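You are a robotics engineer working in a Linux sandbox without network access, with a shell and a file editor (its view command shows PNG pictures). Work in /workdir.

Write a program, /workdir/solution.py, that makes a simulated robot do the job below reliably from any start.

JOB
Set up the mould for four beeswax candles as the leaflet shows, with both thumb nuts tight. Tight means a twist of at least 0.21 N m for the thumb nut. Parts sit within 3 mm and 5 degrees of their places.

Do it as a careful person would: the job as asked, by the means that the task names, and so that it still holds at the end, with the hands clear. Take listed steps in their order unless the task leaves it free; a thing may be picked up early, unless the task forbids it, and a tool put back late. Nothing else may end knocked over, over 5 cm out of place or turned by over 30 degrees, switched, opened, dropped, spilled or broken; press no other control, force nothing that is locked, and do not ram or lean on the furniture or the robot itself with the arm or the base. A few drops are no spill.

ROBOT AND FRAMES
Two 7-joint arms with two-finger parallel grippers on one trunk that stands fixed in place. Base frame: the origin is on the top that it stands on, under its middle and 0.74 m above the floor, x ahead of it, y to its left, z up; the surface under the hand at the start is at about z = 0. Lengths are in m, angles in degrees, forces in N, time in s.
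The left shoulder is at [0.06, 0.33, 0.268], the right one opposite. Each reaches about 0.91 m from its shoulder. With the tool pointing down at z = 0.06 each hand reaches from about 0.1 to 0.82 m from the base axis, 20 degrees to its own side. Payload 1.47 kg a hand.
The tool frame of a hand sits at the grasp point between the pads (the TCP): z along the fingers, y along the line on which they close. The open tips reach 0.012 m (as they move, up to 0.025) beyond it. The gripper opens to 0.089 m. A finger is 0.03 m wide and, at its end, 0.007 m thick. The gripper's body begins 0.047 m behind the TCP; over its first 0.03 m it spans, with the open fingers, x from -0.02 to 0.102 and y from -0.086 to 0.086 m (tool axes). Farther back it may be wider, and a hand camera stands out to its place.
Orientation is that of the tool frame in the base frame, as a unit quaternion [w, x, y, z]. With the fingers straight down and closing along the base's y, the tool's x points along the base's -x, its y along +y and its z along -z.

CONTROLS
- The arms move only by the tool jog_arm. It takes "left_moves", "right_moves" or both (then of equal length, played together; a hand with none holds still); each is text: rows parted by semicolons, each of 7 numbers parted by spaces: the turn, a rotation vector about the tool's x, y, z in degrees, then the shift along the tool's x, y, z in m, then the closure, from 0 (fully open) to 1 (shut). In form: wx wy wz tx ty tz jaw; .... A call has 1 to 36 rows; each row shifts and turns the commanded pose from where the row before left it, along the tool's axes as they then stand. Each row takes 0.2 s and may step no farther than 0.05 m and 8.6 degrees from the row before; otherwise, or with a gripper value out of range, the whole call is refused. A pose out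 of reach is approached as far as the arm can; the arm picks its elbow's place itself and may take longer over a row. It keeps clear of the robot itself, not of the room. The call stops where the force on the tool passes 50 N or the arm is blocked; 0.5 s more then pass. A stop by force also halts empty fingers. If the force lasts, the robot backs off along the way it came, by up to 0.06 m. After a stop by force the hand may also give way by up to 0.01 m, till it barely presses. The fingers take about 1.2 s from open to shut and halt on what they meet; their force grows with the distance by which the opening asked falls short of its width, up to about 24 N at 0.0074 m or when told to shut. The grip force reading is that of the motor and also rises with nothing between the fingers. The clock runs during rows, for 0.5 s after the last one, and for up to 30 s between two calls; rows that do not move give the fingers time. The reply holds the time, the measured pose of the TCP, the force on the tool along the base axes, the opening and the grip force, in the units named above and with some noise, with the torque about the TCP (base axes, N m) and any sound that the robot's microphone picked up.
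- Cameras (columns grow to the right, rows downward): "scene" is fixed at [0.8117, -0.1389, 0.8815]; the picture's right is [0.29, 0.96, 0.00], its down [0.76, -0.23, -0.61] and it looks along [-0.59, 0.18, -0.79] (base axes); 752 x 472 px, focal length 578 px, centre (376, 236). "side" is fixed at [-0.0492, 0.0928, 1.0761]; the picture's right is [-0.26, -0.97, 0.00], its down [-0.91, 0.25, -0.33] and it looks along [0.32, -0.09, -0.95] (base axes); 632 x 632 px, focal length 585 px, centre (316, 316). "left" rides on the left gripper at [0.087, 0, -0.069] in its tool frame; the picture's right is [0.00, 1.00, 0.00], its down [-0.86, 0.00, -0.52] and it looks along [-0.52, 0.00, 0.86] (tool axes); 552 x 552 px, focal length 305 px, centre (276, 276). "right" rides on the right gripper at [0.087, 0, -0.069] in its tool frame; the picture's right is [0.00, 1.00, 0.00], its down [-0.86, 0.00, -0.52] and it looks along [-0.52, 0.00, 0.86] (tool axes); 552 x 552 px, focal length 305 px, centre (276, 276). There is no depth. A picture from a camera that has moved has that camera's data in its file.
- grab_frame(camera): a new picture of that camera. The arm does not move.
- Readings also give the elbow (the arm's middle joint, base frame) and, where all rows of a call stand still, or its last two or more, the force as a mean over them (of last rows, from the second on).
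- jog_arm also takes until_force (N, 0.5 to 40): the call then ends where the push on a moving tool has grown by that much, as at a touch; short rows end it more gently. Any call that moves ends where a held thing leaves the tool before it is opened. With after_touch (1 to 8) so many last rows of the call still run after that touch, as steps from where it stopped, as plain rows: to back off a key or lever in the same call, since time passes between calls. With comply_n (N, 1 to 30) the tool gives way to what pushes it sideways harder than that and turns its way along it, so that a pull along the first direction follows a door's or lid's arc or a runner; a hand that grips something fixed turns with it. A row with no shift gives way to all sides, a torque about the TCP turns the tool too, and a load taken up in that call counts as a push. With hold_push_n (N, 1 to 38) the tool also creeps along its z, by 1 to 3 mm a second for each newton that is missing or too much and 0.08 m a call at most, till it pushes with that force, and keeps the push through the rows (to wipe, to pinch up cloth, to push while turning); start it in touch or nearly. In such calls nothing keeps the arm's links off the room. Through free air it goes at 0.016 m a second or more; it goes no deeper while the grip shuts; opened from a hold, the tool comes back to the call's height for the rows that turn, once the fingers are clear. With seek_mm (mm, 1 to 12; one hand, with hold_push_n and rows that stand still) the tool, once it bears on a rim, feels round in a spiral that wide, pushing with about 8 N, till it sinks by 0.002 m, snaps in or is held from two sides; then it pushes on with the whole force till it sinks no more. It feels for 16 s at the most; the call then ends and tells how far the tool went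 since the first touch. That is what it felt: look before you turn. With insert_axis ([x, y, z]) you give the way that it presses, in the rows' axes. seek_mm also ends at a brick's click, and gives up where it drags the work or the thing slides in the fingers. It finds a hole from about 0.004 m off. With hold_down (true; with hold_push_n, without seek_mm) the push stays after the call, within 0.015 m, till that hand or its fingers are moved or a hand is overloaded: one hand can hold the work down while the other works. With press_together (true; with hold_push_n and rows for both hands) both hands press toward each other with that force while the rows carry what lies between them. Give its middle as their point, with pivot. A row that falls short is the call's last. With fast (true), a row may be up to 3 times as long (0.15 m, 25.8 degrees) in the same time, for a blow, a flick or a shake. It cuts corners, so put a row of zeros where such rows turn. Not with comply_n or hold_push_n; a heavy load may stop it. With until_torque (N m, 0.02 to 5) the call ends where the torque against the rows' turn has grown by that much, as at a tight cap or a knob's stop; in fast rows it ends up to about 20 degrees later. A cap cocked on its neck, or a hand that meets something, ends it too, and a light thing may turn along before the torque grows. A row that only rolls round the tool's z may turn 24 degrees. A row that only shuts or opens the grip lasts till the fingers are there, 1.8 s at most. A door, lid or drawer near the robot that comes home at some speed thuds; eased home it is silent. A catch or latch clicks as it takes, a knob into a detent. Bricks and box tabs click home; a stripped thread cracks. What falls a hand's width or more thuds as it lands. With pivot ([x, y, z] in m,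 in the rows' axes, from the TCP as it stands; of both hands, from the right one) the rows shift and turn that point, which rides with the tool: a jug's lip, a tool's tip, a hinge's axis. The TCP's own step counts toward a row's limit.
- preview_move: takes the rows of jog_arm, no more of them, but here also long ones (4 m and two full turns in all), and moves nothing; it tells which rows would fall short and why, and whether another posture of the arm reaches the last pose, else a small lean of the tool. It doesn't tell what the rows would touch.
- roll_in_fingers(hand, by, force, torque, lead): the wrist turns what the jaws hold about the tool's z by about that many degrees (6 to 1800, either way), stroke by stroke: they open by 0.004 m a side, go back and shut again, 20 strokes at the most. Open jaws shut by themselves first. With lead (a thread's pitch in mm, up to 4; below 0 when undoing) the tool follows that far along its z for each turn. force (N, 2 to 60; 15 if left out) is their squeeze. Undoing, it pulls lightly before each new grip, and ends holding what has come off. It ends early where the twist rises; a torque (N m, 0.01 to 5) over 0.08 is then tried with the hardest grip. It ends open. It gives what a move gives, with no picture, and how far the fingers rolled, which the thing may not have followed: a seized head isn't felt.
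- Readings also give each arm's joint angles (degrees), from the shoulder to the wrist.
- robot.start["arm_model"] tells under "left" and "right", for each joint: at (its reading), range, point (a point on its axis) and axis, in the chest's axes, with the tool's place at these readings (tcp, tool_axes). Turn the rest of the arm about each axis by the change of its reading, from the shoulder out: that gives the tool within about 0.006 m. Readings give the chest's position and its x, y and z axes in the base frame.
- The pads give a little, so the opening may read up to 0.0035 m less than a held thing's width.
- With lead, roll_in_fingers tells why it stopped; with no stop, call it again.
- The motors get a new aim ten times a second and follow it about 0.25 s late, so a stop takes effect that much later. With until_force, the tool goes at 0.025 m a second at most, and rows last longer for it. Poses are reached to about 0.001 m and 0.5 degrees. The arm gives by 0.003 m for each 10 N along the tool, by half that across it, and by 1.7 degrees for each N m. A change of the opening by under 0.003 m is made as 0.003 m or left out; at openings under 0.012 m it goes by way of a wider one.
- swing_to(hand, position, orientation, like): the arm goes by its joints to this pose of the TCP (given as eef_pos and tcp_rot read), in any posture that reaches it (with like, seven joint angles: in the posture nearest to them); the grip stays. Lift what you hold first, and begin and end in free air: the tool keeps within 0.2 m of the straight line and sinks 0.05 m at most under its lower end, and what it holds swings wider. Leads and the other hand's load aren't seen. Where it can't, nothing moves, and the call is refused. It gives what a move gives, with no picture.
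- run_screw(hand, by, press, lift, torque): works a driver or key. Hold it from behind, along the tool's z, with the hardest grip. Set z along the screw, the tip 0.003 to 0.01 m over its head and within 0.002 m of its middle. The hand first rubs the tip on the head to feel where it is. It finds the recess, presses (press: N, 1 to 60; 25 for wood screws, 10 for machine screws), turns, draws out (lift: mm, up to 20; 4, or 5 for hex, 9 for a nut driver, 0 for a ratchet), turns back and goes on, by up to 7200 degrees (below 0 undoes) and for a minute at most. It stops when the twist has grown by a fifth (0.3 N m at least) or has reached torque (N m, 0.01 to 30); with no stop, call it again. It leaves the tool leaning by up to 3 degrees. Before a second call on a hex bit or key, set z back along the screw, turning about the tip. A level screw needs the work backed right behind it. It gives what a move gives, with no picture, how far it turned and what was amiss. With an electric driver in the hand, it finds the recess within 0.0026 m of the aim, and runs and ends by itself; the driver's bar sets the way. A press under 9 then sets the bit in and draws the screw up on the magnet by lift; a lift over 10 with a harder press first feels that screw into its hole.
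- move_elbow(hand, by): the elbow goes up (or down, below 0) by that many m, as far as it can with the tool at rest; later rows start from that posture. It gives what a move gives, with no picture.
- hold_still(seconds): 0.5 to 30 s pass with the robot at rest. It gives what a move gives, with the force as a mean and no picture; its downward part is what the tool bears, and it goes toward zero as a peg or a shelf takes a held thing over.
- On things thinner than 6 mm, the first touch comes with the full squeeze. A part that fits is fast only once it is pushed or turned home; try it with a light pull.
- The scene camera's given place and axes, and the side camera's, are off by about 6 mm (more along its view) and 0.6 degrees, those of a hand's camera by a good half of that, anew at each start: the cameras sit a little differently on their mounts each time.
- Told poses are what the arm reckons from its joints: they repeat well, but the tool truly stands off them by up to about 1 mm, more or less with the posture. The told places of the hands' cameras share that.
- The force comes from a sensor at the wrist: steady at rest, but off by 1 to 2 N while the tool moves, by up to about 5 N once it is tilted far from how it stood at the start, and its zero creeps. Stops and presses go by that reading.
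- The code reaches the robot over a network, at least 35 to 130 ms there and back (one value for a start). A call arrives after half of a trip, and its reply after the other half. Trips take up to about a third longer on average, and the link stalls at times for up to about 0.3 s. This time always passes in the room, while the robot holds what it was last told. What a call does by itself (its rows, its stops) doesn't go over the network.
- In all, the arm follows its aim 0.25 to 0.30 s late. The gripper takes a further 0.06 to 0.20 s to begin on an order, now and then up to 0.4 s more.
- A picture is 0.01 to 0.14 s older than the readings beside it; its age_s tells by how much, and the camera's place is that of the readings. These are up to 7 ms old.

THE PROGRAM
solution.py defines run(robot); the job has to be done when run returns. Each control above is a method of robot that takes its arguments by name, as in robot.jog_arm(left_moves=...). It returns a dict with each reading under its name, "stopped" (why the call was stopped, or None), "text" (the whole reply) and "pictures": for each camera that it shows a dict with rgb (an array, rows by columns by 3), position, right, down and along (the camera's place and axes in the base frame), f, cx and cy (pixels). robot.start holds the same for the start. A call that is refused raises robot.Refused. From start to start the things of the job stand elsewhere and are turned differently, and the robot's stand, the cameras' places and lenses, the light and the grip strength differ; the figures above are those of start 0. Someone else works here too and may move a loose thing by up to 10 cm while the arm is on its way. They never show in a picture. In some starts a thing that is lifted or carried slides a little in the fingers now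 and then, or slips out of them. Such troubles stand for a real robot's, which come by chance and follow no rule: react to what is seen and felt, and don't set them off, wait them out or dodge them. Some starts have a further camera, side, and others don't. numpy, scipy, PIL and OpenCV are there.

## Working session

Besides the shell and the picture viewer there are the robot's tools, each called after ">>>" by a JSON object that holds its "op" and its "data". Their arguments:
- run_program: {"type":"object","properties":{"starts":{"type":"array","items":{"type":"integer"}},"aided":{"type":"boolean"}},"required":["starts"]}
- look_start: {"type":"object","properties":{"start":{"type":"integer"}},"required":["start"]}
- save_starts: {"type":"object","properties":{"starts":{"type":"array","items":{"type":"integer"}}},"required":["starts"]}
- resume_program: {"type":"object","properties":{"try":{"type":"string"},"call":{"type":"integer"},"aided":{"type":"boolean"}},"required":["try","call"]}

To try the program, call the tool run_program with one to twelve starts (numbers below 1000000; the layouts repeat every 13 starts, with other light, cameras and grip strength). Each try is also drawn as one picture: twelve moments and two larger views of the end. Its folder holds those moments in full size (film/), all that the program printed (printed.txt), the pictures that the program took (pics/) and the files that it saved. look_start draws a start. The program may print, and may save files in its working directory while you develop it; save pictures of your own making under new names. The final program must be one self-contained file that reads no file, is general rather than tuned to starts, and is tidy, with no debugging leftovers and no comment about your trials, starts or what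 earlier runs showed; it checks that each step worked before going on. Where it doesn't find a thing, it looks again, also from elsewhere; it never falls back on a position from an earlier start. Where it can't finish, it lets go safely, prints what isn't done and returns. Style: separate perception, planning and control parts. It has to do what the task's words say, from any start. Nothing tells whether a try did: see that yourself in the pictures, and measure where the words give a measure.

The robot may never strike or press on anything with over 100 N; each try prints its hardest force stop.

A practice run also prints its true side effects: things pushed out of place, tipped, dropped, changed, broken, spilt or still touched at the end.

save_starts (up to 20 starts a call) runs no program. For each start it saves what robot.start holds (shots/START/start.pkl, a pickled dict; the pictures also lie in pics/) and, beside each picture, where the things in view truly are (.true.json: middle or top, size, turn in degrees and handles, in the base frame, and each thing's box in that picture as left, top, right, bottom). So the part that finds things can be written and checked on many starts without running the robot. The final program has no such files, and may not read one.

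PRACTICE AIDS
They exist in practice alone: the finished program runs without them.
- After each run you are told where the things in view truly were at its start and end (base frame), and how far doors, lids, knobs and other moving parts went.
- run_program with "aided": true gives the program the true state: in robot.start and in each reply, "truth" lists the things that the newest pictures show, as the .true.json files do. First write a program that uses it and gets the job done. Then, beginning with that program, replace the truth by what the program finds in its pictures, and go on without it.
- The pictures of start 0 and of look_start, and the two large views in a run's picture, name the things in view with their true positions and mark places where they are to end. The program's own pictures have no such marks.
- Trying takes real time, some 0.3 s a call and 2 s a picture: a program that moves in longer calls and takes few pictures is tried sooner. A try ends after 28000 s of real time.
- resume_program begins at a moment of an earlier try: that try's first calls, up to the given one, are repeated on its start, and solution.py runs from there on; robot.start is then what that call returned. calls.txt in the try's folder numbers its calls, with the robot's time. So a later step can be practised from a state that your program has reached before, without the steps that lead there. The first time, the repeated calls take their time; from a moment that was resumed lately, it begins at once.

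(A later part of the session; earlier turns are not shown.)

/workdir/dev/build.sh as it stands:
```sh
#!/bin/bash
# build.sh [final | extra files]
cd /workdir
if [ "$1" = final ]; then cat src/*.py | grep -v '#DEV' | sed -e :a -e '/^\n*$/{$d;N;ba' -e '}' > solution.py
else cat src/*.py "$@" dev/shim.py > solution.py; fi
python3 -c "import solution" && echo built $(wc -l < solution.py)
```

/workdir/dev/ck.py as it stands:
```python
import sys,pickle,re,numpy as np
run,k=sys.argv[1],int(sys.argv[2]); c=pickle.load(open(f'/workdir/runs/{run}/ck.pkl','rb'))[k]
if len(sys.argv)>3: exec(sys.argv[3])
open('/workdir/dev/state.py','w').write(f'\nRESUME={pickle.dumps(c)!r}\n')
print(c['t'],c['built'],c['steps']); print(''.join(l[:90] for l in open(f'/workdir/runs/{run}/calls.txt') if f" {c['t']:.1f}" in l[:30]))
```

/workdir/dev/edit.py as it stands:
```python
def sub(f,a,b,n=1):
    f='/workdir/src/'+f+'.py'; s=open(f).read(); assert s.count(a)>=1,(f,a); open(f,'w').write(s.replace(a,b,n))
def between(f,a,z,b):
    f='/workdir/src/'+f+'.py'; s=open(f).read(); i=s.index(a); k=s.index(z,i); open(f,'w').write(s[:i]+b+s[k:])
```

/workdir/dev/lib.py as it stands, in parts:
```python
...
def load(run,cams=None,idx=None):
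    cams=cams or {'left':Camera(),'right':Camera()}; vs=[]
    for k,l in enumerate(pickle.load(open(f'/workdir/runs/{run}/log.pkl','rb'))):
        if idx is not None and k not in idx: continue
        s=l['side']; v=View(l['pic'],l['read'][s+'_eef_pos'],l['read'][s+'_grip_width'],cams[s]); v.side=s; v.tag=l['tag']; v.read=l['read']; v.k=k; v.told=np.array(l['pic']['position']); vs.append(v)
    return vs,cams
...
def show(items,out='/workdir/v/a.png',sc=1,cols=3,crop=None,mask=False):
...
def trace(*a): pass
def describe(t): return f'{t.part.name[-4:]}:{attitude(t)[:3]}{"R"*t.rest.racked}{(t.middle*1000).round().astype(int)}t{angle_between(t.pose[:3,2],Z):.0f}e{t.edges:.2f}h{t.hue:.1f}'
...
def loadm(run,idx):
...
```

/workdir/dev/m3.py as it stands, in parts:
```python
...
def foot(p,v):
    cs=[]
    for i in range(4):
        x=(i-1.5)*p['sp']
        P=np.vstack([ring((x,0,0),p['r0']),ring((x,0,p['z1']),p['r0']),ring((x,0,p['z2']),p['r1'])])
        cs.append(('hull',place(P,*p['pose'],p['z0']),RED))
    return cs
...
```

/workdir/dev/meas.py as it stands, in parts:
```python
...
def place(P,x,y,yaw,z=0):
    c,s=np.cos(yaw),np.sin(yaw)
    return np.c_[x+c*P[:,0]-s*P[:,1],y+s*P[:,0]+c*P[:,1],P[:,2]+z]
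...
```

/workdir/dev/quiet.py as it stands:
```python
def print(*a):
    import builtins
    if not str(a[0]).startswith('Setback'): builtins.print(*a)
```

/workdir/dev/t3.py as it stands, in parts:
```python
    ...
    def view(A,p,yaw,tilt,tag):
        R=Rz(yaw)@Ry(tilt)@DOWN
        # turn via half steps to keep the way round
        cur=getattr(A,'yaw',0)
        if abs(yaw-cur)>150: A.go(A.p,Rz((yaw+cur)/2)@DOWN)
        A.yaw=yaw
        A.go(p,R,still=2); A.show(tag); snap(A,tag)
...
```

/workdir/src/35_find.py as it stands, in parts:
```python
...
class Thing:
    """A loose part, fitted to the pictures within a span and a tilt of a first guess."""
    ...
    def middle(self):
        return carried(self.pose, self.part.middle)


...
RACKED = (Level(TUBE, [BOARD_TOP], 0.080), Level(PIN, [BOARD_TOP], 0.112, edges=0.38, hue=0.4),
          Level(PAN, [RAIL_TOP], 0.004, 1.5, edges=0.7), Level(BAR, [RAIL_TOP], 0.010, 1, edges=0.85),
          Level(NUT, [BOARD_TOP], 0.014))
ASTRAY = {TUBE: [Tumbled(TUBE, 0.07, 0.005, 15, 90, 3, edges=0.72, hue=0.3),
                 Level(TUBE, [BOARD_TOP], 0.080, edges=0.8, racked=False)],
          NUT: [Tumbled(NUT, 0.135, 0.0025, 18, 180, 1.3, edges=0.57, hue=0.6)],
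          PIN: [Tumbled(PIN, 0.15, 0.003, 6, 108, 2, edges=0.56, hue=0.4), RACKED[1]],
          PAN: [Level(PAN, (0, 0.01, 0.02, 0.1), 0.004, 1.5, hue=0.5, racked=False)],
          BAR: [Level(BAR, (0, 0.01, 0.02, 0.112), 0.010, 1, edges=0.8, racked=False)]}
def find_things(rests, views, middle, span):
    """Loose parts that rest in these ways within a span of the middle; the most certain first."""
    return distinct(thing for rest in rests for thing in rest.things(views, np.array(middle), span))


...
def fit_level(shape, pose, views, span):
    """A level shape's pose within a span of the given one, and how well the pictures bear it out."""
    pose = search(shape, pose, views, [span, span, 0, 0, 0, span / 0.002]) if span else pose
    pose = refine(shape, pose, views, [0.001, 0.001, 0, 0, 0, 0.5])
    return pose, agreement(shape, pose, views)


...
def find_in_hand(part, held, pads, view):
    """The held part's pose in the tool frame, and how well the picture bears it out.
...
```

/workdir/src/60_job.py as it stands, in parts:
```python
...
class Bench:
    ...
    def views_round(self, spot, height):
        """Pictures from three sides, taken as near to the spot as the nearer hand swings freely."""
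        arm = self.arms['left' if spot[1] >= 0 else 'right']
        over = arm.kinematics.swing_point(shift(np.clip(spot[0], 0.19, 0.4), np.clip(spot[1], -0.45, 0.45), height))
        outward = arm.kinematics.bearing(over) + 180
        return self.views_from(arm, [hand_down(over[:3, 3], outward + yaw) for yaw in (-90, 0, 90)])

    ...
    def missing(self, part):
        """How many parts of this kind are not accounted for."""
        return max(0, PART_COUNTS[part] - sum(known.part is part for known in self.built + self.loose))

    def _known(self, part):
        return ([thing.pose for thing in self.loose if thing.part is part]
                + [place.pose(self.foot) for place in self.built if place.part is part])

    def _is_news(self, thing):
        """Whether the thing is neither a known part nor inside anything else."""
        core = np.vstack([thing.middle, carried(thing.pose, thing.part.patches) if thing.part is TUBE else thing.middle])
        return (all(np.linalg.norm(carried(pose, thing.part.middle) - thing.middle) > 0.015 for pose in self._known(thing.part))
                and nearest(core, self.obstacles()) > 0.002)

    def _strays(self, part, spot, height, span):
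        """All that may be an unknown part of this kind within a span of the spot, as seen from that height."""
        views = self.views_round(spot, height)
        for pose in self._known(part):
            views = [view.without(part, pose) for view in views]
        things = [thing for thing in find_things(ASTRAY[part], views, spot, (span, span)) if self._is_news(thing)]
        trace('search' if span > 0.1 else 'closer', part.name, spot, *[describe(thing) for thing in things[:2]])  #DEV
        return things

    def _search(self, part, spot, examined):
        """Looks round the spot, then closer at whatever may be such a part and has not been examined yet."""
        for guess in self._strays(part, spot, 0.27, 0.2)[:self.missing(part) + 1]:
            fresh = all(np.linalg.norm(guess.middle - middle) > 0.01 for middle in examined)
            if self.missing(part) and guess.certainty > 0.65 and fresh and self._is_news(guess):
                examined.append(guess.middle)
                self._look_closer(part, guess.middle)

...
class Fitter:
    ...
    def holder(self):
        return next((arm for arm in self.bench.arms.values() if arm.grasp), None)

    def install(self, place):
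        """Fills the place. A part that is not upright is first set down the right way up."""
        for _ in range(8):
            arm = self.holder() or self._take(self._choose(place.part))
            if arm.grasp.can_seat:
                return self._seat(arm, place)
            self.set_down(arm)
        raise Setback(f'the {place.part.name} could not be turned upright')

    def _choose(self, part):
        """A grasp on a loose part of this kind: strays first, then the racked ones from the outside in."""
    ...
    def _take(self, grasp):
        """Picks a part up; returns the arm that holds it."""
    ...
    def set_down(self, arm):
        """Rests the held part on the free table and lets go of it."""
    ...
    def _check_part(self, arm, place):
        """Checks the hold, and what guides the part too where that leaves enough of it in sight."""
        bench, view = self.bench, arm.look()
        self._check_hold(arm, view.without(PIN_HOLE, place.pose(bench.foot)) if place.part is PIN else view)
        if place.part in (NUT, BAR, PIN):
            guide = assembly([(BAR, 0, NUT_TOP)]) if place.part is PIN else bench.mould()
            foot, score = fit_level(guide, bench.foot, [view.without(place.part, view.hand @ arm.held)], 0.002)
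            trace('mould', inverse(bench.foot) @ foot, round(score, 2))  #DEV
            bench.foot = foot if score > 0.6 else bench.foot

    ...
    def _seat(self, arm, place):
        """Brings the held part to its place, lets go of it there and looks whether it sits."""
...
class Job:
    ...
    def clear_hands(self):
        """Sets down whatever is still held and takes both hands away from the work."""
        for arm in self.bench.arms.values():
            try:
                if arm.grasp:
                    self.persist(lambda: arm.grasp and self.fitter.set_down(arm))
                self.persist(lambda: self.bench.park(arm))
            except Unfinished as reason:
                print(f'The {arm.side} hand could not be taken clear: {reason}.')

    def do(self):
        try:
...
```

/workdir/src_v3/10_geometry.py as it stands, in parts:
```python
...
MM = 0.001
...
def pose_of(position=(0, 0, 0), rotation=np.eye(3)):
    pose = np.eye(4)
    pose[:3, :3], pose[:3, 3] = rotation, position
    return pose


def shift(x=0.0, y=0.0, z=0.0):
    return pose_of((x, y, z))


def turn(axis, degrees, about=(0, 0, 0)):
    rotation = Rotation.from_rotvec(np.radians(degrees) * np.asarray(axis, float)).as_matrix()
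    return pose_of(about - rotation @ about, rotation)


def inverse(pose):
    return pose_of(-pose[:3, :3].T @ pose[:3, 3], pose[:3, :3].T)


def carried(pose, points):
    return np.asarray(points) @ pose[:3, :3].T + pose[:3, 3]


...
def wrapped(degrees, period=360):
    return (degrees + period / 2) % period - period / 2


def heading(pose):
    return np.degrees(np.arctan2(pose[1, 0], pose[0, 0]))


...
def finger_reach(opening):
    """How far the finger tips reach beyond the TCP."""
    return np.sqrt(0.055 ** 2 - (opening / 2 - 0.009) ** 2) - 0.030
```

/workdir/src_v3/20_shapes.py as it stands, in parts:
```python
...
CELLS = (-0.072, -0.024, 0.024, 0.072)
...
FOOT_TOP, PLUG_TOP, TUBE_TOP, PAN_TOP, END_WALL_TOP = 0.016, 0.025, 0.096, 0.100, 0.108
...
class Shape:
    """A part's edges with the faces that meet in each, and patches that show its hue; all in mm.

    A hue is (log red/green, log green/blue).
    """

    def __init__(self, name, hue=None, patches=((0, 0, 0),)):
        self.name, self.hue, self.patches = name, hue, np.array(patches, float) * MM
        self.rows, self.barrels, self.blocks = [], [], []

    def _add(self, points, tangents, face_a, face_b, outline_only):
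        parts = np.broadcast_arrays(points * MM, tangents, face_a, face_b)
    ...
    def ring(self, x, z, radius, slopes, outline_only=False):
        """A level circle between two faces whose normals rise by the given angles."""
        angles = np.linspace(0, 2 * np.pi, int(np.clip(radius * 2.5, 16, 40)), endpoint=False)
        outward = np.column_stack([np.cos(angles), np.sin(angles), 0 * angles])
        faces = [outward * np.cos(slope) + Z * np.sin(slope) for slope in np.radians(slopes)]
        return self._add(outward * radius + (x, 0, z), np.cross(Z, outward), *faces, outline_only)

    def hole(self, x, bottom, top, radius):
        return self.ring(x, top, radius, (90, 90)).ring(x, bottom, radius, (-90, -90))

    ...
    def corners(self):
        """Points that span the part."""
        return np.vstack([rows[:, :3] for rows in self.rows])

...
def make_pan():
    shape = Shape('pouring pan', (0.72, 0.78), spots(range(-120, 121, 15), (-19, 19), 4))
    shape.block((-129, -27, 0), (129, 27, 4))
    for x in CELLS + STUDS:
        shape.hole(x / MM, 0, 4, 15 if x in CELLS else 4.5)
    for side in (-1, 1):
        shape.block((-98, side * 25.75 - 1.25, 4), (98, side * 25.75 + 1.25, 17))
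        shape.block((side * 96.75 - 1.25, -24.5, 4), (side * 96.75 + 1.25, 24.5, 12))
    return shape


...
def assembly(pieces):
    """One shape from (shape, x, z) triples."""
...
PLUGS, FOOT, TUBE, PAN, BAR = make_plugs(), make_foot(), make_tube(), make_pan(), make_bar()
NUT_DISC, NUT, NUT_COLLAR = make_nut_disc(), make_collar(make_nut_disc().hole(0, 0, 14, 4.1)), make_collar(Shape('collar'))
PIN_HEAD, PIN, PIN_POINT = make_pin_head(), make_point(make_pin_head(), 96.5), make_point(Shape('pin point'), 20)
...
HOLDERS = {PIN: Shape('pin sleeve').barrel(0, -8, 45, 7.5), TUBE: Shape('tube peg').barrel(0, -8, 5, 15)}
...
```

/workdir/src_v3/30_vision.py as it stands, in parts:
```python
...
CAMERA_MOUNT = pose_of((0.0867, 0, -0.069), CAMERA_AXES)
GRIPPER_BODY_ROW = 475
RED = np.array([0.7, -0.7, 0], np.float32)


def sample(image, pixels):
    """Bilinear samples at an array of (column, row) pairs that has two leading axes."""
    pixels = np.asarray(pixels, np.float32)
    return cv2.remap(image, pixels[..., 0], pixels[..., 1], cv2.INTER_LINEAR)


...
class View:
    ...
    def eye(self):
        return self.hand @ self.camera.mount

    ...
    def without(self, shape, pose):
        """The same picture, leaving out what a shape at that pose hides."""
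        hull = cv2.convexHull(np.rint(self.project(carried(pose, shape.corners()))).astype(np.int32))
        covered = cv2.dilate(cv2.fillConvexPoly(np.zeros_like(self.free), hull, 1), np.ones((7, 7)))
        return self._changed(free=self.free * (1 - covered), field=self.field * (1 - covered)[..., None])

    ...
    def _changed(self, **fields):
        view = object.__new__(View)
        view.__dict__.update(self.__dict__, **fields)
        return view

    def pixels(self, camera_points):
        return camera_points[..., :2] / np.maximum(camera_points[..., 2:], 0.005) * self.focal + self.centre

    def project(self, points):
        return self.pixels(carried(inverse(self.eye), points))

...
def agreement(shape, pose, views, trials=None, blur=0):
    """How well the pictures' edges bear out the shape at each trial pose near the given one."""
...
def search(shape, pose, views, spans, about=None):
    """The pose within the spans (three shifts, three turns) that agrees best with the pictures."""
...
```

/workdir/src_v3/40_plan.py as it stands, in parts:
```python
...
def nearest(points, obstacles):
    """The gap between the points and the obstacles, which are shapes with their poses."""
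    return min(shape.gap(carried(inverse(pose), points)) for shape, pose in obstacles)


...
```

View /workdir/v/a.png

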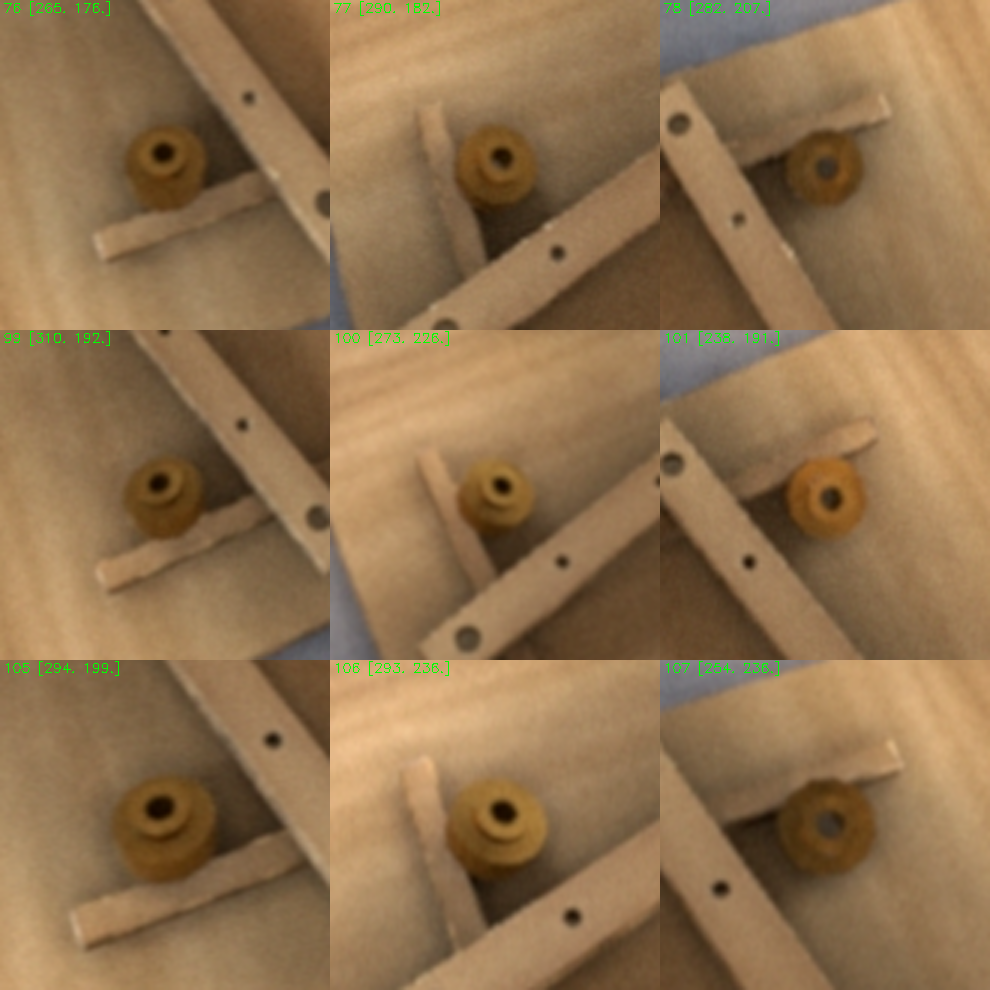

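```bash
cd /workdir && cat > /tmp/a.py <<'E'
exec(open('/workdir/dev/lib.py').read())
ck=pickle.load(open('runs/043_start46/ck.pkl','rb'))[8]
R=list(RACKED)+[r for v in ASTRAY.values() for r in v]
loose=[(R[i],p) for i,p in ck['loose']]
for idx,at,span in(([76,77,78],(0.27,0.27),0.2),([105,106,107],(0.296,0.261),0.065)):
    vs=loadm('043_start46',idx)
    th=find_things(ASTRAY[NUT],vs,at,(span,span))
    print([(describe(t),round(nearest(t.middle[None],[(r.part,p) for r,p in loose])*1000,1)) for t in th[:3]])
    print([(r.part.name,round(agreement(r.looks,p,vs),2)) for r,p in loose])
    print([describe(t) for t in find_things(ASTRAY[BAR],vs,(0.264,0.329),(0.1,0.1))[:2]])
E
python3 /tmp/a.py; sed -n '/CK 5 4/,/CK 6/p' runs/043_start52/trace.txt | grep -v "lined" | cut -c1-100 | head -42; grep " foot " runs/043_start52/trace.txt
```

```text
[(' nut:upr[201 376  13]t0e1.04h1.0', np.float64(-0.9)), (' nut:fli[276 250  16]t180e0.69h0.9', np.float64(-0.2))]
[('wick pin', np.float64(0.0)), ('wick pin', np.float64(0.0)), ('wick pin', np.float64(0.0)), ('thumb nut', np.float64(0.91)), ('wick pin', np.float64(0.0)), ('wick bar', np.float64(0.09))]
[' bar:upr[288 331  20]t1e1.17h1.0', ' bar:upr[353 241 110]t5e0.26h0.9']
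[(' nut:fli[276 251  18]t164e0.82h1.0', np.float64(-2.3))]
[('wick pin', np.float64(0.0)), ('wick pin', np.float64(0.0)), ('wick pin', np.float64(0.0)), ('thumb nut', np.float64(-0.04)), ('wick pin', np.float64(0.0)), ('wick bar', np.float64(0.07))]
[' bar:upr[287 331  21]t2e1.09h1.0', ' bar:upr[317 308 118]t10e0.20h0.9']
t311 p50 CK 5 4
t311 p50 plan  pan:uprR[345 332  24]t0e0.94h0.9 [left 0.054 -0.005 0 180 0 0 False]
t319 p51 see <0.5 0.5 0.0|0.0 0.0 0.1> 0.82 0.83 0.82
t322 p52 see <-0.0 0.0 0.0|0.0 0.0 -0.0> 0.81 0.83 0.8
t324 p52 took pouring pan left <344.5 332.3 32.7|-117.9 -135.9 -0.2> 54 20.8
t328 p53 hold <-0.2 0.2 -0.4|-0.1 0.1 0.1> 0.95
t328 p53 mould <1.1 0.1 0.0|0.0 0.0 -0.1> 1
t331 p54 hold <-0.0 -0.1 -0.2|-0.1 0.1 0.0> 0.91
t335 p54 entry True <-0.1 -0.1 -2.3|-0.0 -0.5 -0.3>
t336 p55 hold <-0.2 0.1 -0.3|0.1 -0.8 -0.1> 0.93
t338 p56 hold <-0.0 -0.0 0.0|0.2 -0.0 0.0> 0.93
t341 p56 entry True <-0.3 -0.2 -0.2|0.1 0.4 -0.1>
t342 p57 hold <0.0 0.0 0.0|0.1 -0.1 -0.0> 0.94
t345 p57 entry True <-1.0 -0.9 -0.3|-0.1 0.1 -0.1>
t346 p58 hold <0.0 -0.0 0.1|0.2 0.2 -0.0> 0.95
t348 p59 hold <0.0 0.0 -0.0|0.1 -0.0 -0.0> 0.94
t352 p59 entry True <-0.6 -0.3 -0.5|0.2 0.0 -0.2>
t353 p60 hold <-0.0 -0.0 0.0|-0.0 -0.1 0.0> 0.94
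t356 p60 entry True <0.0 -0.1 -0.2|-0.2 -0.4 0.3>
t357 p61 hold <-0.1 0.0 0.0|-0.0 1.0 -0.0> 0.9
t359 p62 hold <0.0 -0.0 -0.0|-0.0 0.1 -0.0> 0.92
t362 p62 entry True <0.2 0.7 0.0|0.3 0.4 0.3>
t363 p63 hold <-0.1 -0.0 0.0|0.0 0.0 0.1> 0.91
t366 p63 entry True <-0.2 0.2 -0.3|-0.1 -0.0 -0.1>
t368 p64 hold <-0.0 0.0 0.0|0.2 0.4 -0.0> 0.91
t371 p64 entry True <-0.4 0.2 -2.0|-0.2 -0.3 -0.3>
t372 p64 SETBACK the pouring pan did not go in
t375 p65 hold <0.1 0.1 -0.1|-0.1 -1.0 -0.0> 0.93
t375 p65 mould <-0.0 0.0 0.0|0.0 0.0 0.0> 1
t377 p66 hold <0.0 -0.1 0.0|0.1 -0.2 0.0> 0.93
t381 p66 entry True <-0.3 0.5 -0.8|-0.1 -0.2 -0.0>
t382 p67 hold <0.0 -0.0 0.0|0.1 0.2 -0.0> 0.93
t383 p67 miss [0.7 1.3 0. ] [-0.  -0.   0.1]
t385 p67 entry True <-1.3 -0.5 0.0|0.0 0.1 0.1>
t386 p68 hold <0.0 -0.0 0.0|-0.0 0.1 0.0> 0.93
t390 p68 entry True <-0.5 -0.7 -0.0|-0.0 0.2 0.1>
t391 p69 hold <0.0 0.1 0.0|0.0 0.0 -0.0> 0.95
t392 p70 hold <0.0 -0.0 0.0|0.0 0.0 0.0> 0.96
t396 p70 entry False <-0.6 0.2 -6.2|0.1 -0.1 0.1>
t398 p70 down True -0.2 [ 0.8  0.  -1.7]
t400 p71 seated pouring pan <0.3 -1.1 -0.8|0.0 0.0 -0.1> 0.93 0.61
t400 p71 CK 6 5
t35 p5 foot left <218.1 21.6 -0.0|-0.0 -0.0 -92.1> [1.19 1.2 1.21 1.18 1.16]
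t68 p13 foot right <219.0 23.3 0.0|-0.0 -0.0 -91.7> [1.22 1.2 1.26 1.25 1.19]
```

```bash
cd /workdir && cat > dev/t_pan.py <<'E'
exec(open('/workdir/dev/lib.py').read())
import re,os
M=assembly([(FOOT,0,0),(PLUGS,0,0)]+[(TUBE,x,FOOT_TOP) for x in CELLS])
RIMS=assembly([(TUBE,x,FOOT_TOP) for x in CELLS])
def through(view,pose):
    free=np.zeros_like(view.free)
    a=np.linspace(0,2*np.pi,40)
    for x in CELLS:
        m=1
        for z in (0,0.004):
            px=view.project(carried(pose,np.column_stack([x+0.015*np.cos(a),0.015*np.sin(a),z+0*a])))
            m=m*cv2.fillConvexPoly(np.zeros_like(free),np.rint(px).astype(np.int32),1)
        free+=m
    free=cv2.erode(free,np.ones((5,5)))*view.free
    return view._changed(free=free,field=view.field*free[...,None])
def P(a,b): v=np.array((a+' '+b).split(),float); return pose_of(v[:3]/1000,Rotation.from_rotvec(np.radians(v[3:])).as_matrix())
def s3(a,b): d=inverse(a)@b; return np.array([d[0,3]*1000,d[1,3]*1000,wrapped(heading(d),180)])
rows=[]
for run in sys.argv[1:]:
    OF=((0,0,0),(0,0,0),(0,1,0),(0,-1,0),(1,0,0),(-1,0,0),(0,0,.4),(0,0,-.4)) if run>='043' else ((0,0,0),(0,0,0),(1,0,0),(-1,0,0),(0,1,0),(0,-1,0))
    CK=pickle.load(open(f'runs/{run}/ck.pkl','rb')); on=False; out=[]
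    for l in open(f'runs/{run}/trace.txt'):
        w=l.split()
        if len(w)<3: continue
        if w[2]=='CK': foot=CK[int(w[3])]['foot']; on=w[4]=='4'
        if not on: continue
        k=int(w[1][1:])
        if w[2]=='mould':
            v,=loadm(run,[k]); n=0
            if v.held is not None: foot,_=fit_level(M,foot,[v.without(PAN,v.hand@v.held)],0.003)
        if w[2]=='entry':
            v,=loadm(run,[k]); held,_=find_in_hand(PAN,v.held,(finger_reach(.054)-.011)*Z,v)
            tv=through(v,v.hand@held); f2,sc=fit_level(RIMS,foot,[tv],0.002)
            m=re.search(r'<(.*)\|(.*)>',l); o=OF[n]; n+=1
            flip=turn(Z,180) if abs(wrapped(heading(v.hand@held)-heading(foot)))>90 else np.eye(4)
            at=foot@shift(o[0]/1000,o[1]/1000,0)@turn(Z,o[2])@flip@P(m[1],m[2])@flip
            ok=w[3]=='False' or float(m[1].split()[2])<-4
            rows.append((run,ok,s3(foot,at),s3(f2,at),sc,s3(foot,f2)))
            if os.environ.get('SHOW'): show([(tv,[(RIMS,f2)])],mask=True,sc=1.6,cols=1); raise SystemExit
pickle.dump(rows,open('/tmp/pan_rows.pkl','wb'))
for run in sys.argv[1:]:
    R=[r for r in rows if r[0]==run]
    if R: print(run[2:3],run[-2:],len(R),'shift',np.mean([r[5] for r in R],0).round(1),'sd',np.std([r[5] for r in R],0).round(1),'sc',round(R[0][4],2),'ok old',R[-1][2].round(1),'new',R[-1][3].round(1))
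E
SHOW=1 python3 dev/t_pan.py 043_start52; python3 dev/t_pan.py $(ls runs | grep "^04[023]" | grep -v 042_start35)
```

```text
0 24 1 shift [-0.2 -0.5 -0. ] sd [0. 0. 0.] sc 1.02 ok old [-0.1 -0.2  0. ] new [0.1 0.3 0. ]
0 25 1 shift [-0.1 -0.7 -0. ] sd [0. 0. 0.] sc 1.18 ok old [ 0.4 -0.9  0.3] new [ 0.5 -0.2  0.3]
0 26 1 shift [-0.5 -0.4  0.1] sd [0. 0. 0.] sc 1.17 ok old [0.2 0.3 0.2] new [0.7 0.7 0.1]
0 28 2 shift [ 0.3  0.3 -0.2] sd [0.  0.1 0. ] sc 0.86 ok old [-0.1  0.   0.2] new [-0.4 -0.3  0.3]
0 29 1 shift [-0.3  0.1 -0.1] sd [0. 0. 0.] sc 1.03 ok old [0.5 0.2 0.1] new [0.8 0.1 0.2]
0 31 1 shift [-0.6 -0.   0. ] sd [0. 0. 0.] sc 1.12 ok old [0.1 0.5 0.1] new [0.7 0.5 0.1]
2 32 3 shift [ 0.1  0.1 -0.1] sd [0.1 0.1 0. ] sc 1.16 ok old [ 2.  -0.  -0.2] new [ 1.9  0.  -0.1]
2 33 1 shift [-0.6  0.3 -0.2] sd [0. 0. 0.] sc 0.93 ok old [ 0.7 -0.1 -0.1] new [ 1.3 -0.4  0.1]
2 34 4 shift [-0.1 -0.   0. ] sd [0.1 0.1 0. ] sc 1.15 ok old [-0.6  0.1 -0.2] new [-0.4  0.1 -0.2]
2 36 1 shift [-0.1 -0.1 -0.1] sd [0. 0. 0.] sc 1.14 ok old [-0.6  0.6 -0.1] new [-0.5  0.7 -0. ]
2 37 5 shift [-1.   0.6  0. ] sd [0.1 0.1 0. ] sc 1.14 ok old [-0.2  1.4  0. ] new [ 0.9  0.9 -0. ]
2 38 1 shift [-0.4  0.3 -0.2] sd [0. 0. 0.] sc 1.1 ok old [-0.3  0.   0.2] new [ 0.1 -0.3  0.4]
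2 39 1 shift [-0.1 -0.3  0.2] sd [0. 0. 0.] sc 1.12 ok old [-0.6 -0.   0. ] new [-0.5  0.3 -0.2]
2 40 1 shift [-0.1  0.2 -0. ] sd [0. 0. 0.] sc 1.2 ok old [-0.2 -0.2  0.2] new [-0.1 -0.4  0.2]
2 41 2 shift [ 0.5 -0.5 -0.1] sd [0.  0.2 0. ] sc 1.16 ok old [ 0.2 -0.3 -0.2] new [-0.3  0.4 -0. ]
2 42 1 shift [-0.6  0.3 -0. ] sd [0. 0. 0.] sc 1.04 ok old [-0.5 -0.3 -0.3] new [ 0.1 -0.6 -0.3]
2 43 1 shift [-1.1  0.4 -0.2] sd [0. 0. 0.] sc 1.04 ok old [-0.4 -0.1 -0.4] new [ 0.7 -0.4 -0.2]
3 35 1 shift [-0.2  0.4 -0. ] sd [0. 0. 0.] sc 1.14 ok old [ 0.1  0.7 -0.1] new [ 0.3  0.3 -0.1]
3 37 1 shift [-0.   0.3 -0.1] sd [0. 0. 0.] sc 1.09 ok old [0.1 0.1 0.3] new [ 0.1 -0.2  0.4]
3 44 5 shift [ 0.2 -0.2 -0.1] sd [0.1 0.2 0. ] sc 1.11 ok old [1.  0.1 0.1] new [0.7 0.5 0.2]
3 45 1 shift [-0.1  0.   0. ] sd [0. 0. 0.] sc 1.11 ok old [ 0.1 -0.1 -0.2] new [ 0.2 -0.1 -0.2]
3 46 2 shift [-0.  -0.5 -0.1] sd [0.  0.2 0. ] sc 1.03 ok old [-0.2 -0.4 -0.1] new [-0.2 -0.1 -0. ]
3 47 1 shift [ 0.5 -0.9  0. ] sd [0. 0. 0.] sc 1.09 ok old [ 0.5 -0.2  0.2] new [-0.   0.7  0.2]
3 48 1 shift [-0.2 -0.2 -0. ] sd [0. 0. 0.] sc 1.14 ok old [-0.3  0.5 -0.1] new [-0.1  0.7 -0.1]
3 49 1 shift [-0.3 -0.1  0. ] sd [0. 0. 0.] sc 1.18 ok old [ 0.  -0.3  0.2] new [ 0.3 -0.2  0.2]
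3 50 1 shift [ 0.2 -0.3 -0.3] sd [0. 0. 0.] sc 1.1 ok old [0.7 0.6 0.1] new [0.5 0.9 0.4]
3 51 1 shift [ 0.   0.  -0.1] sd [0. 0. 0.] sc 1.07 ok old [-0.1  0.2 -0.1] new [-0.1  0.2 -0. ]
3 52 12 shift [ 1.  -0.8 -0. ] sd [0.1 0.1 0. ] sc 1.17 ok old [ 0.6 -1.2  0.1] new [-0.4 -0.4  0.1]
3 53 1 shift [ 0.2 -0.3 -0. ] sd [0. 0. 0.] sc 1.08 ok old [-0.2 -0.2  0.2] new [-0.4  0.1  0.2]
```

View /workdir/v/a.png

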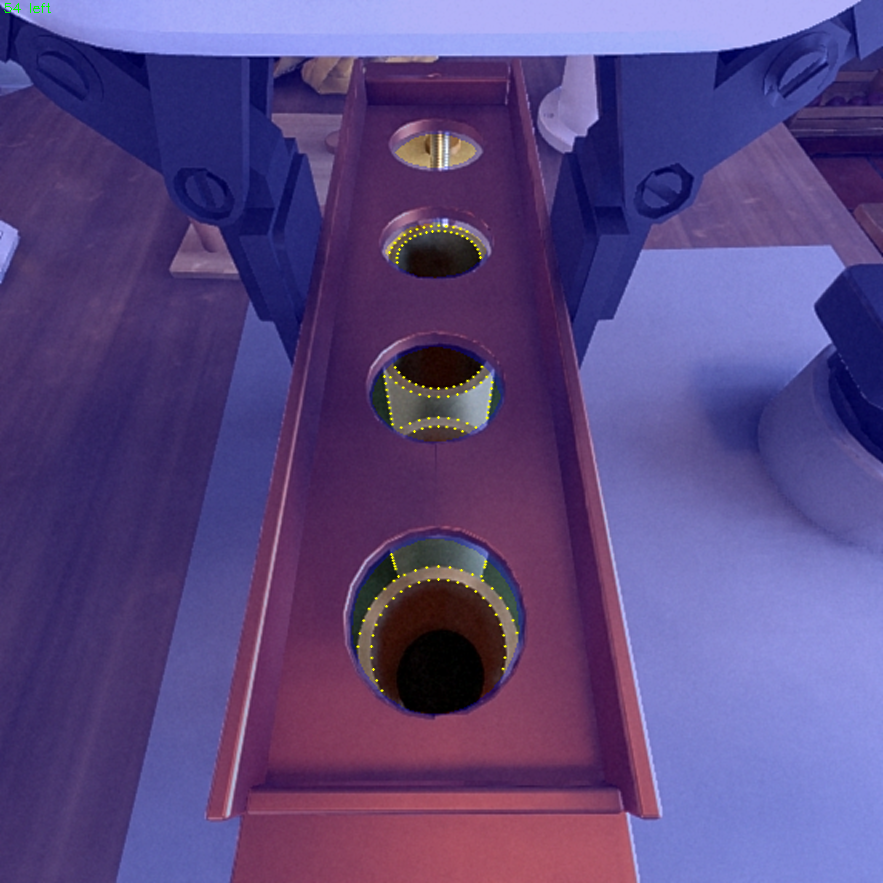

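```bash
cd /workdir && cat > /tmp/a.py <<'E'
import pickle,numpy as np
R=pickle.load(open('/tmp/pan_rows.pkl','rb')); ok=np.array([r[1] for r in R])
for name,i in(('old',2),('new',3)):
    A=np.array([r[i] for r in R]); c=np.median(A[ok],0); D=A-c
    e=np.hypot(D[:,0],np.abs(D[:,1])+np.abs(A[:,2])*2)
    print(name,'centre',c.round(2),'sd ok',A[ok].std(0).round(2))
    for lo,hi in((0,.6),(.6,.9),(.9,1.2),(1.2,1.6),(1.6,9)):
        m=(e>=lo)&(e<hi); print('  ',lo,hi,ok[m].sum(),'/',m.sum())
for r in R:
    if not r[1]: print(r[0][-2:],r[3].round(1),end='; ')
E
python3 /tmp/a.py
```

```text
old centre [ 0. -0.  0.] sd ok [0.55 0.48 0.18]
   0 0.6 5 / 11
   0.6 0.9 14 / 21
   0.9 1.2 6 / 8
   1.2 1.6 3 / 9
   1.6 9 1 / 7
new centre [0.14 0.12 0.05] sd ok [0.57 0.44 0.2 ]
   0 0.6 5 / 8
   0.6 0.9 10 / 12
   0.9 1.2 8 / 16
   1.2 1.6 5 / 12
   1.6 9 1 / 8
28 [ 0.2 -0.6  0.1]; 32 [0.1 0.  0.4]; 32 [ 0.4 -0.6 -0.1]; 34 [ 0.2  0.4 -0.1]; 34 [-0.4 -0.2 -0.2]; 34 [ 1.6 -0.5  0.3]; 37 [ 1.4  0.6 -0.1]; 37 [-0.1  0.1 -0. ]; 37 [ 1.1 -0.2 -0. ]; 37 [ 0.3 -1.1 -0. ]; 41 [-0.5  0.1  0.4]; 44 [-0.2  0.5  0.2]; 44 [0.3 0.2 0.1]; 44 [ 0.3  0.6 -0.2]; 44 [ 0.5 -1.2  0.2]; 46 [-0.1  0.7 -0.3]; 52 [-0.9  0.8 -0.3]; 52 [-0.8  0.9 -0.1]; 52 [ 0.   2.7 -0.1]; 52 [-0.4  0.1 -0.2]; 52 [0.1 0.9 0.3]; 52 [-2.4  0.   0.3]; 52 [-0.9  0.5  0.3]; 52 [-0.4  0.6 -0.7]; 52 [-0.6  0.5  0. ]; 52 [0.1 1.3 0.1]; 52 [-0.6  2.5  0.1]; 
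```

```bash
cd /workdir && cat > /tmp/e.py <<'E'
exec(open('/workdir/dev/edit.py').read())
sub('20_shapes','''        self.rows, self.barrels, self.blocks = [], [], []
''','''        self.rows, self.barrels, self.blocks, self.windows = [], [], [], []
''')
sub('20_shapes','''    """A part's edges with the faces that meet in each, and patches that show its hue; all in mm.

    A hue is (log red/green, log green/blue).''','''    """A part's edges with the faces that meet in each, and patches that show its hue; all in mm.

    A hue is (log red/green, log green/blue). Windows are the shapes of holes that a camera can look through.''')
sub('20_shapes','''        shape.hole(x / MM, 0, 4, 15 if x in CELLS else 4.5)
''','''        shape.hole(x / MM, 0, 4, 15 if x in CELLS else 4.5)
    shape.windows = [Shape('window').ring(x / MM, 2, 14, (90, 90)) for x in CELLS]
''')
sub('30_vision','''    pixels = np.asarray(pixels, np.float32)
    return cv2.remap(image, pixels[..., 0], pixels[..., 1], cv2.INTER_LINEAR)
''','''    batches = np.array_split(np.asarray(pixels, np.float32), len(pixels) // REMAP_ROWS + 1)
    return np.concatenate([cv2.remap(image, batch[..., 0], batch[..., 1], cv2.INTER_LINEAR) for batch in batches])
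''')
sub('30_vision','''GRIPPER_BODY_ROW = 475
''','''GRIPPER_BODY_ROW = 475
REMAP_ROWS = 30000
''')
sub('30_vision','''        hull = cv2.convexHull(np.rint(self.project(carried(pose, shape.corners()))).astype(np.int32))
        covered = cv2.dilate(cv2.fillConvexPoly(np.zeros_like(self.free), hull, 1), np.ones((7, 7)))
''','''        covered = np.zeros_like(self.free)
        for piece in [shape] + shape.windows:
            hull = cv2.convexHull(np.rint(self.project(carried(pose, piece.corners()))).astype(np.int32))
            cv2.fillConvexPoly(covered, hull, int(piece is shape))
        covered = cv2.dilate(covered, np.ones((7, 7)))
''')
sub('60_job','''        if place.part in (NUT, BAR, PIN):
''','''        if place.part is not TUBE:
''')
between('60_job','''    def _strays(self''','''    def _search(self''','''    def _unknown(self, part, views, spot, span):
        """Whatever looks like such a part within a span of the spot, leaving out the known ones."""
        for pose in self._known(part):
            views = [view.without(part, pose) for view in views]
        return find_things(ASTRAY[part], views, spot, (span, span))

    def _check_neighbours(self, thing, views):
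        """Finds anew the known parts beside the thing that it may have pushed aside."""
        for other in list(self.loose):
            held_fast = other.rest.racked and other.part in HOLDERS
            if (not held_fast and nearest(thing.middle[None], [(other.part, other.pose)]) < 0.05
                    and Thing(other.rest, other.pose, views, 0.003).certainty < 0.8):
                self.loose.remove(other)
                found = self._unknown(other.part, views, other.middle, 0.1)
                self.loose += [seen for seen in found[:1] if seen.certainty >= 1]
                trace('PUSHED', describe(other), *[describe(seen) for seen in found[:1]])  #DEV

    def _strays(self, part, spot, height, span):
        """All that may be an unknown part of this kind within a span of the spot, as seen from that height."""
        views = self.views_round(spot, height)
        things = [thing for thing in self._unknown(part, views, spot, span) if thing.certainty > 0.65]
        for thing in things[:2]:
            self._check_neighbours(thing, views)
        trace('search' if span > 0.1 else 'closer', part.name, spot, *[describe(thing) + '?'[self._is_news(thing):] for thing in things[:2]])  #DEV
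        return [thing for thing in things if self._is_news(thing)]

''')
sub('60_job','''            if self.missing(part) and guess.certainty > 0.65 and fresh and self._is_news(guess):''','''            if self.missing(part) and fresh and self._is_news(guess):''')
sub('60_job','''        for _ in range(8):
            arm = self.holder() or self._take(self._choose(place.part))
            if arm.grasp.can_seat:
                return self._seat(arm, place)
            self.set_down(arm)
''','''        lead = self.bench.last_seen
        for _ in range(8):
            arm = self.holder() or self._take(self._choose(place.part))
            if arm.grasp.can_seat:
                self._seat(arm, place)
                self.bench.last_seen = lead
                return
            self.set_down(arm)
''')
sub('60_job','''        except Unfinished as reason:
            print(f'Stopped because {reason}. Not done: {", ".join(name for name, _ in self.steps)}.')
        self.clear_hands()
''','''        except Exception as reason:
            trace('ENDED', __import__('traceback').format_exc())  #DEV
            print(f'Stopped: {reason}. Not done: {", ".join(name for name, _ in self.steps)}.')
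        self.clear_hands()
''')
E
python3 /tmp/e.py && sed -i 's/^            tv=through(v,v.hand@held); f2,sc=fit_level(RIMS,foot,\[tv\],0.002)/            tv=v.without(PAN,v.hand@held); f2,sc=fit_level(M,foot,[tv],0.002)/' dev/t_pan.py && python3 dev/t_pan.py 042_start3{2,3,4,7} 043_start{44,47,52} && python3 dev/ck.py 043_start46 8; sed -i "s/'?'\[self._is_news(thing):\]/'?' * (not self._is_news(thing))/" src/60_job.py; cat dev/ev.py
```

```text
2 32 3 shift [ 0.1  0.1 -0.1] sd [0.1 0.1 0. ] sc 1.16 ok old [ 2.  -0.  -0.2] new [ 1.9 -0.  -0.1]
2 33 1 shift [-0.6  0.3 -0.2] sd [0. 0. 0.] sc 0.91 ok old [ 0.7 -0.1 -0.1] new [ 1.3 -0.4  0.1]
2 34 4 shift [-0.1 -0.   0. ] sd [0.1 0.1 0. ] sc 1.14 ok old [-0.6  0.1 -0.2] new [-0.4  0.1 -0.2]
2 37 5 shift [-1.   0.6  0. ] sd [0.1 0.1 0. ] sc 1.16 ok old [-0.2  1.4  0. ] new [ 0.9  0.9 -0. ]
3 44 5 shift [ 0.2 -0.2 -0.1] sd [0.1 0.2 0. ] sc 1.11 ok old [1.  0.1 0.1] new [0.7 0.5 0.2]
3 47 1 shift [ 0.5 -0.9 -0. ] sd [0. 0. 0.] sc 1.07 ok old [ 0.5 -0.2  0.2] new [0.  0.7 0.2]
3 52 12 shift [ 1.  -0.8 -0. ] sd [0.1 0.1 0. ] sc 1.16 ok old [ 0.6 -1.2  0.1] new [-0.4 -0.4  0.1]
499.1 [0, 1, 2, 3, 4] 5
278 499.1 s swing_to

import sys,re
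for run in sys.argv[1:]:
    out=[]; last=None
    for l in open(f'/workdir/runs/{run}/trace.txt'):
        t=l.split()[0] if l.split() else ''
        s=None
        if 'INJECTED' in l: s='INJ '+l.split('INJECTED')[1].split('<')[0].strip().split()[-1]
        elif 'SETBACK' in l and 'injected' not in l: s='!'+l.split('SETBACK the')[-1].strip()[:44]
        elif ' plan ' in l and 'R[' not in l:
            m=re.search(r'plan +(\w+:\w+)\[(.*?)\]t(\d+).*?h[\d.]+ (.*)',l); g=m[4].strip('[]').split()
            s=f"{m[1]}[{' '.join(m[2].split())}]t{m[3]}>"+('None' if g[0]=='None' else f'{g[0][0]},{g[1]},y{g[4]},l{g[5]}'+'*'*(g[-1]=='True'))
        elif 'GAVE UP' in l or 'CRASH' in l: s=l.split(' ',2)[2].strip()[:60]
        elif 'NO VIEW' in l: s='noview'
        if s:
            if s==last: out[-1]+='+'
            else: out.append(f'{t}:{s}')
            last=s
    print('==',run,len(out)); print(' | '.join(out[:int(__import__('os').environ.get('N',40))]))
```

```bash
cd /workdir && sed -i "s/elif 'GAVE UP' in l or 'CRASH' in l:/elif 'GAVE UP' in l or 'CRASH' in l or 'ENDED' in l or 'PUSHED' in l:/" dev/ev.py && dev/build.sh dev/state.py dev/quiet.py
```

```text
built 1956
```

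>>> {"op": "resume_program", "data": {"try": "043_start46", "call": 278}}

```text
start 46: the program ran to its end; ended at 1902 s after 613 calls; force stops 0; side effects: none; picture: runs/044_start46/film.png
truly, at the start (base frame, m): mould foot middle [0.217, 0.025, 0.063], turned -87.0 degrees; mould tube middle [0.208, -0.18, 0.048], turned -90.0 degrees; wick pin middle [0.358, -0.156, 0.065], turned -90.0 degrees; mould tube middle [0.208, -0.28, 0.048], turned -90.0 degrees; wick pin middle [0.358, -0.206, 0.065], turned -90.0 degrees; mould tube middle [0.288, -0.18, 0.048], turned -90.0 degrees; wick pin middle [0.357, -0.255, 0.065], turned -90.0 degrees; mould tube middle [0.288, -0.28, 0.048], turned -90.0 degrees; wick pin middle [0.357, -0.306, 0.065], turned -90.0 degrees; pouring pan middle [0.336, 0.333, 0.025], turned -86.0 degrees; wick bar middle [0.264, 0.329, 0.021], turned -86.0 degrees; thumb nut middle [0.201, 0.375, 0.015], turned -86.0 degrees; thumb nut middle [0.207, 0.275, 0.015], turned -86.0 degrees; mould leaflet middle [0.577, -0.032, 0.133], turned -83.0 degrees; mould tube board middle [0.273, -0.23, 0.027], turned -90.0 degrees; mould pan board middle [0.276, 0.33, 0.008], turned -86.0 degrees
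truly, at the end (base frame, m): mould foot middle [0.218, 0.025, 0.063], turned -86.0 degrees; mould tube middle [0.22, 0.002, 0.056], turned 138.0 degrees; wick pin middle [0.358, -0.156, 0.065], turned -90.0 degrees; mould tube middle [0.223, -0.046, 0.056], turned 172.0 degrees; wick pin middle [0.358, -0.206, 0.065], turned -90.0 degrees; mould tube middle [0.214, 0.097, 0.056], turned -22.0 degrees; wick pin middle [0.359, -0.256, 0.065], turned -90.0 degrees; mould tube middle [0.217, 0.049, 0.056], turned 167.0 degrees; wick pin middle [0.357, -0.306, 0.065], turned -90.0 degrees; pouring pan middle [0.219, 0.025, 0.104], turned -87.0 degrees; wick bar middle [0.319, 0.348, 0.025], turned -64.0 degrees; thumb nut middle [0.211, 0.139, 0.107], turned -147.0 degrees; thumb nut middle [0.225, -0.088, 0.107], turned 108.0 degrees; yellow t-shirt middle [0.287, -0.485, 0.033], its own corners (two of the hem, then the upper outer ends) [[0.29, -0.551, 0.002], [0.292, -0.495, 0.001], [0.385, -0.457, 0.001], [0.209, -0.543, 0.006]], the middle of its top edge [0.293, -0.403, 0.002], 20% lying open; mould pan board middle [0.276, 0.33, 0.008], turned -86.0 degrees; mould tube board middle [0.273, -0.23, 0.027], turned -90.0 degrees
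Stopped: no wick bar was found where the fingers can take it. Not done: lay the wick bar on, hang the wick pins in, check the mould.
end t 1901.9
```

```bash
cd /workdir && N=40 python3 dev/ev.py 044_start46 | cut -c1-1800; grep -v "collar\|\^\^\|DETOUR\|NO VIEW" runs/044_start46/trace.txt | grep -n "bar\|way out\|took" | cut -c1-170 | head -40
```

```text
== 044_start46 9
t498:PUSHED  bar:uprR[264 330  21]t0e1.00h1.0  bar:upr[304 343  1 | t529:nut:fli[267 308 14]t180>l,0.027,y189,l20* | t558:!thumb nut slipped out of the fingers | t723:nut:lyi[353 -20 13]t89>r,0.027,y180,l0 | t770:nut:lyi[353 42 15]t101>l,0.027,y0,l24* | t815:nut:upr[355 5 7]t0>l,0.027,y132,l0 | t1206:bar:upr[304 343 19]t3>l,0.018,y180,l0 | t1221:!wick bar slipped out of the fingers | t1882:ENDED Traceback (most recent call last):
2:t498 p2 PUSHED  bar:uprR[264 330  21]t0e1.00h1.0  bar:upr[304 343  19]t3e1.17h1.0
8:t543 p7 took thumb nut left <276.8 309.4 38.5|174.5 13.5 -33.5> 28.1 22.7
9:t543 p7 way out [0.   0.   0.01]
22:t652 p23 took thumb nut left <203.7 376.7 35.8|176.2 27.9 -12.5> 25.9 22.5
39:t739 p37 took thumb nut right <347.4 -21.2 31.2|179.6 10.6 -0.2> 25.6 22.9
40:t739 p37 way out [0.   0.   0.01]
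46:t787 p42 took thumb nut left <354.3 20.8 30.3|-114.8 108.8 28.9> 25.9 22.4
47:t787 p42 way out [0.   0.   0.01]
53:t829 p47 took thumb nut left <355.5 3.5 28.4|-164.4 73.0 2.2> 25.9 23.1
54:t829 p47 way out [0.   0.   0.01]
77:t1206 p52 plan  bar:upr[304 343  19]t3e1.17h1.0 [left 0.018 0.001 0 180 0 0 False]
80:t1217 p54 took wick bar left <303.6 342.1 42.0|94.0 153.1 2.3> 18 22.9
81:t1217 p54 way out [0.   0.   0.01]
83:t1221 p54 SETBACK the wick bar slipped out of the fingers
85:t1230 p56 seated wick bar <1.6 0.2 -0.5|0.0 0.0 -0.1> 0.09 0.02
87:t1242 p59 search wick bar [0.31 0.35]
88:t1269 p62 search wick bar [0.3  0.35]
89:t1296 p65 search wick bar [0.31 0.33]
90:t1325 p68 search wick bar [0.31 0.24]
91:t1355 p71 search wick bar [0.47 0.39]
92:t1384 p74 search wick bar [0.36 0.01]
93:t1412 p77 search wick bar [0.18 0.01]
94:t1444 p80 search wick bar [ 0.29 -0.26]
95:t1472 p83 search wick bar [ 0.47 -0.4 ]
96:t1502 p86 search wick bar [0.31 0.34]
97:t1530 p89 search wick bar [0.31 0.26]
98:t1560 p92 search wick bar [0.47 0.4 ]
99:t1589 p95 search wick bar [0.36 0.01]
100:t1618 p98 search wick bar [0.18 0.02]
101:t1650 p101 search wick bar [ 0.3  -0.26]
102:t1679 p104 search wick bar [ 0.46 -0.39]
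103:t1708 p107 search wick bar [0.32 0.34]
104:t1735 p110 search wick bar [0.3  0.24]
105:t1764 p113 search wick bar [0.46 0.4 ]
106:t1793 p116 search wick bar [0.35 0.02]
107:t1822 p119 search wick bar [0.18 0.01]
108:t1853 p122 search wick bar [ 0.29 -0.24]
109:t1882 p125 search wick bar [ 0.47 -0.41]
114:    ('lay the wick bar on', lambda: self.fill(self.bar)),
125:<run_path>.Unfinished: no wick bar was found where the fingers can take it
```

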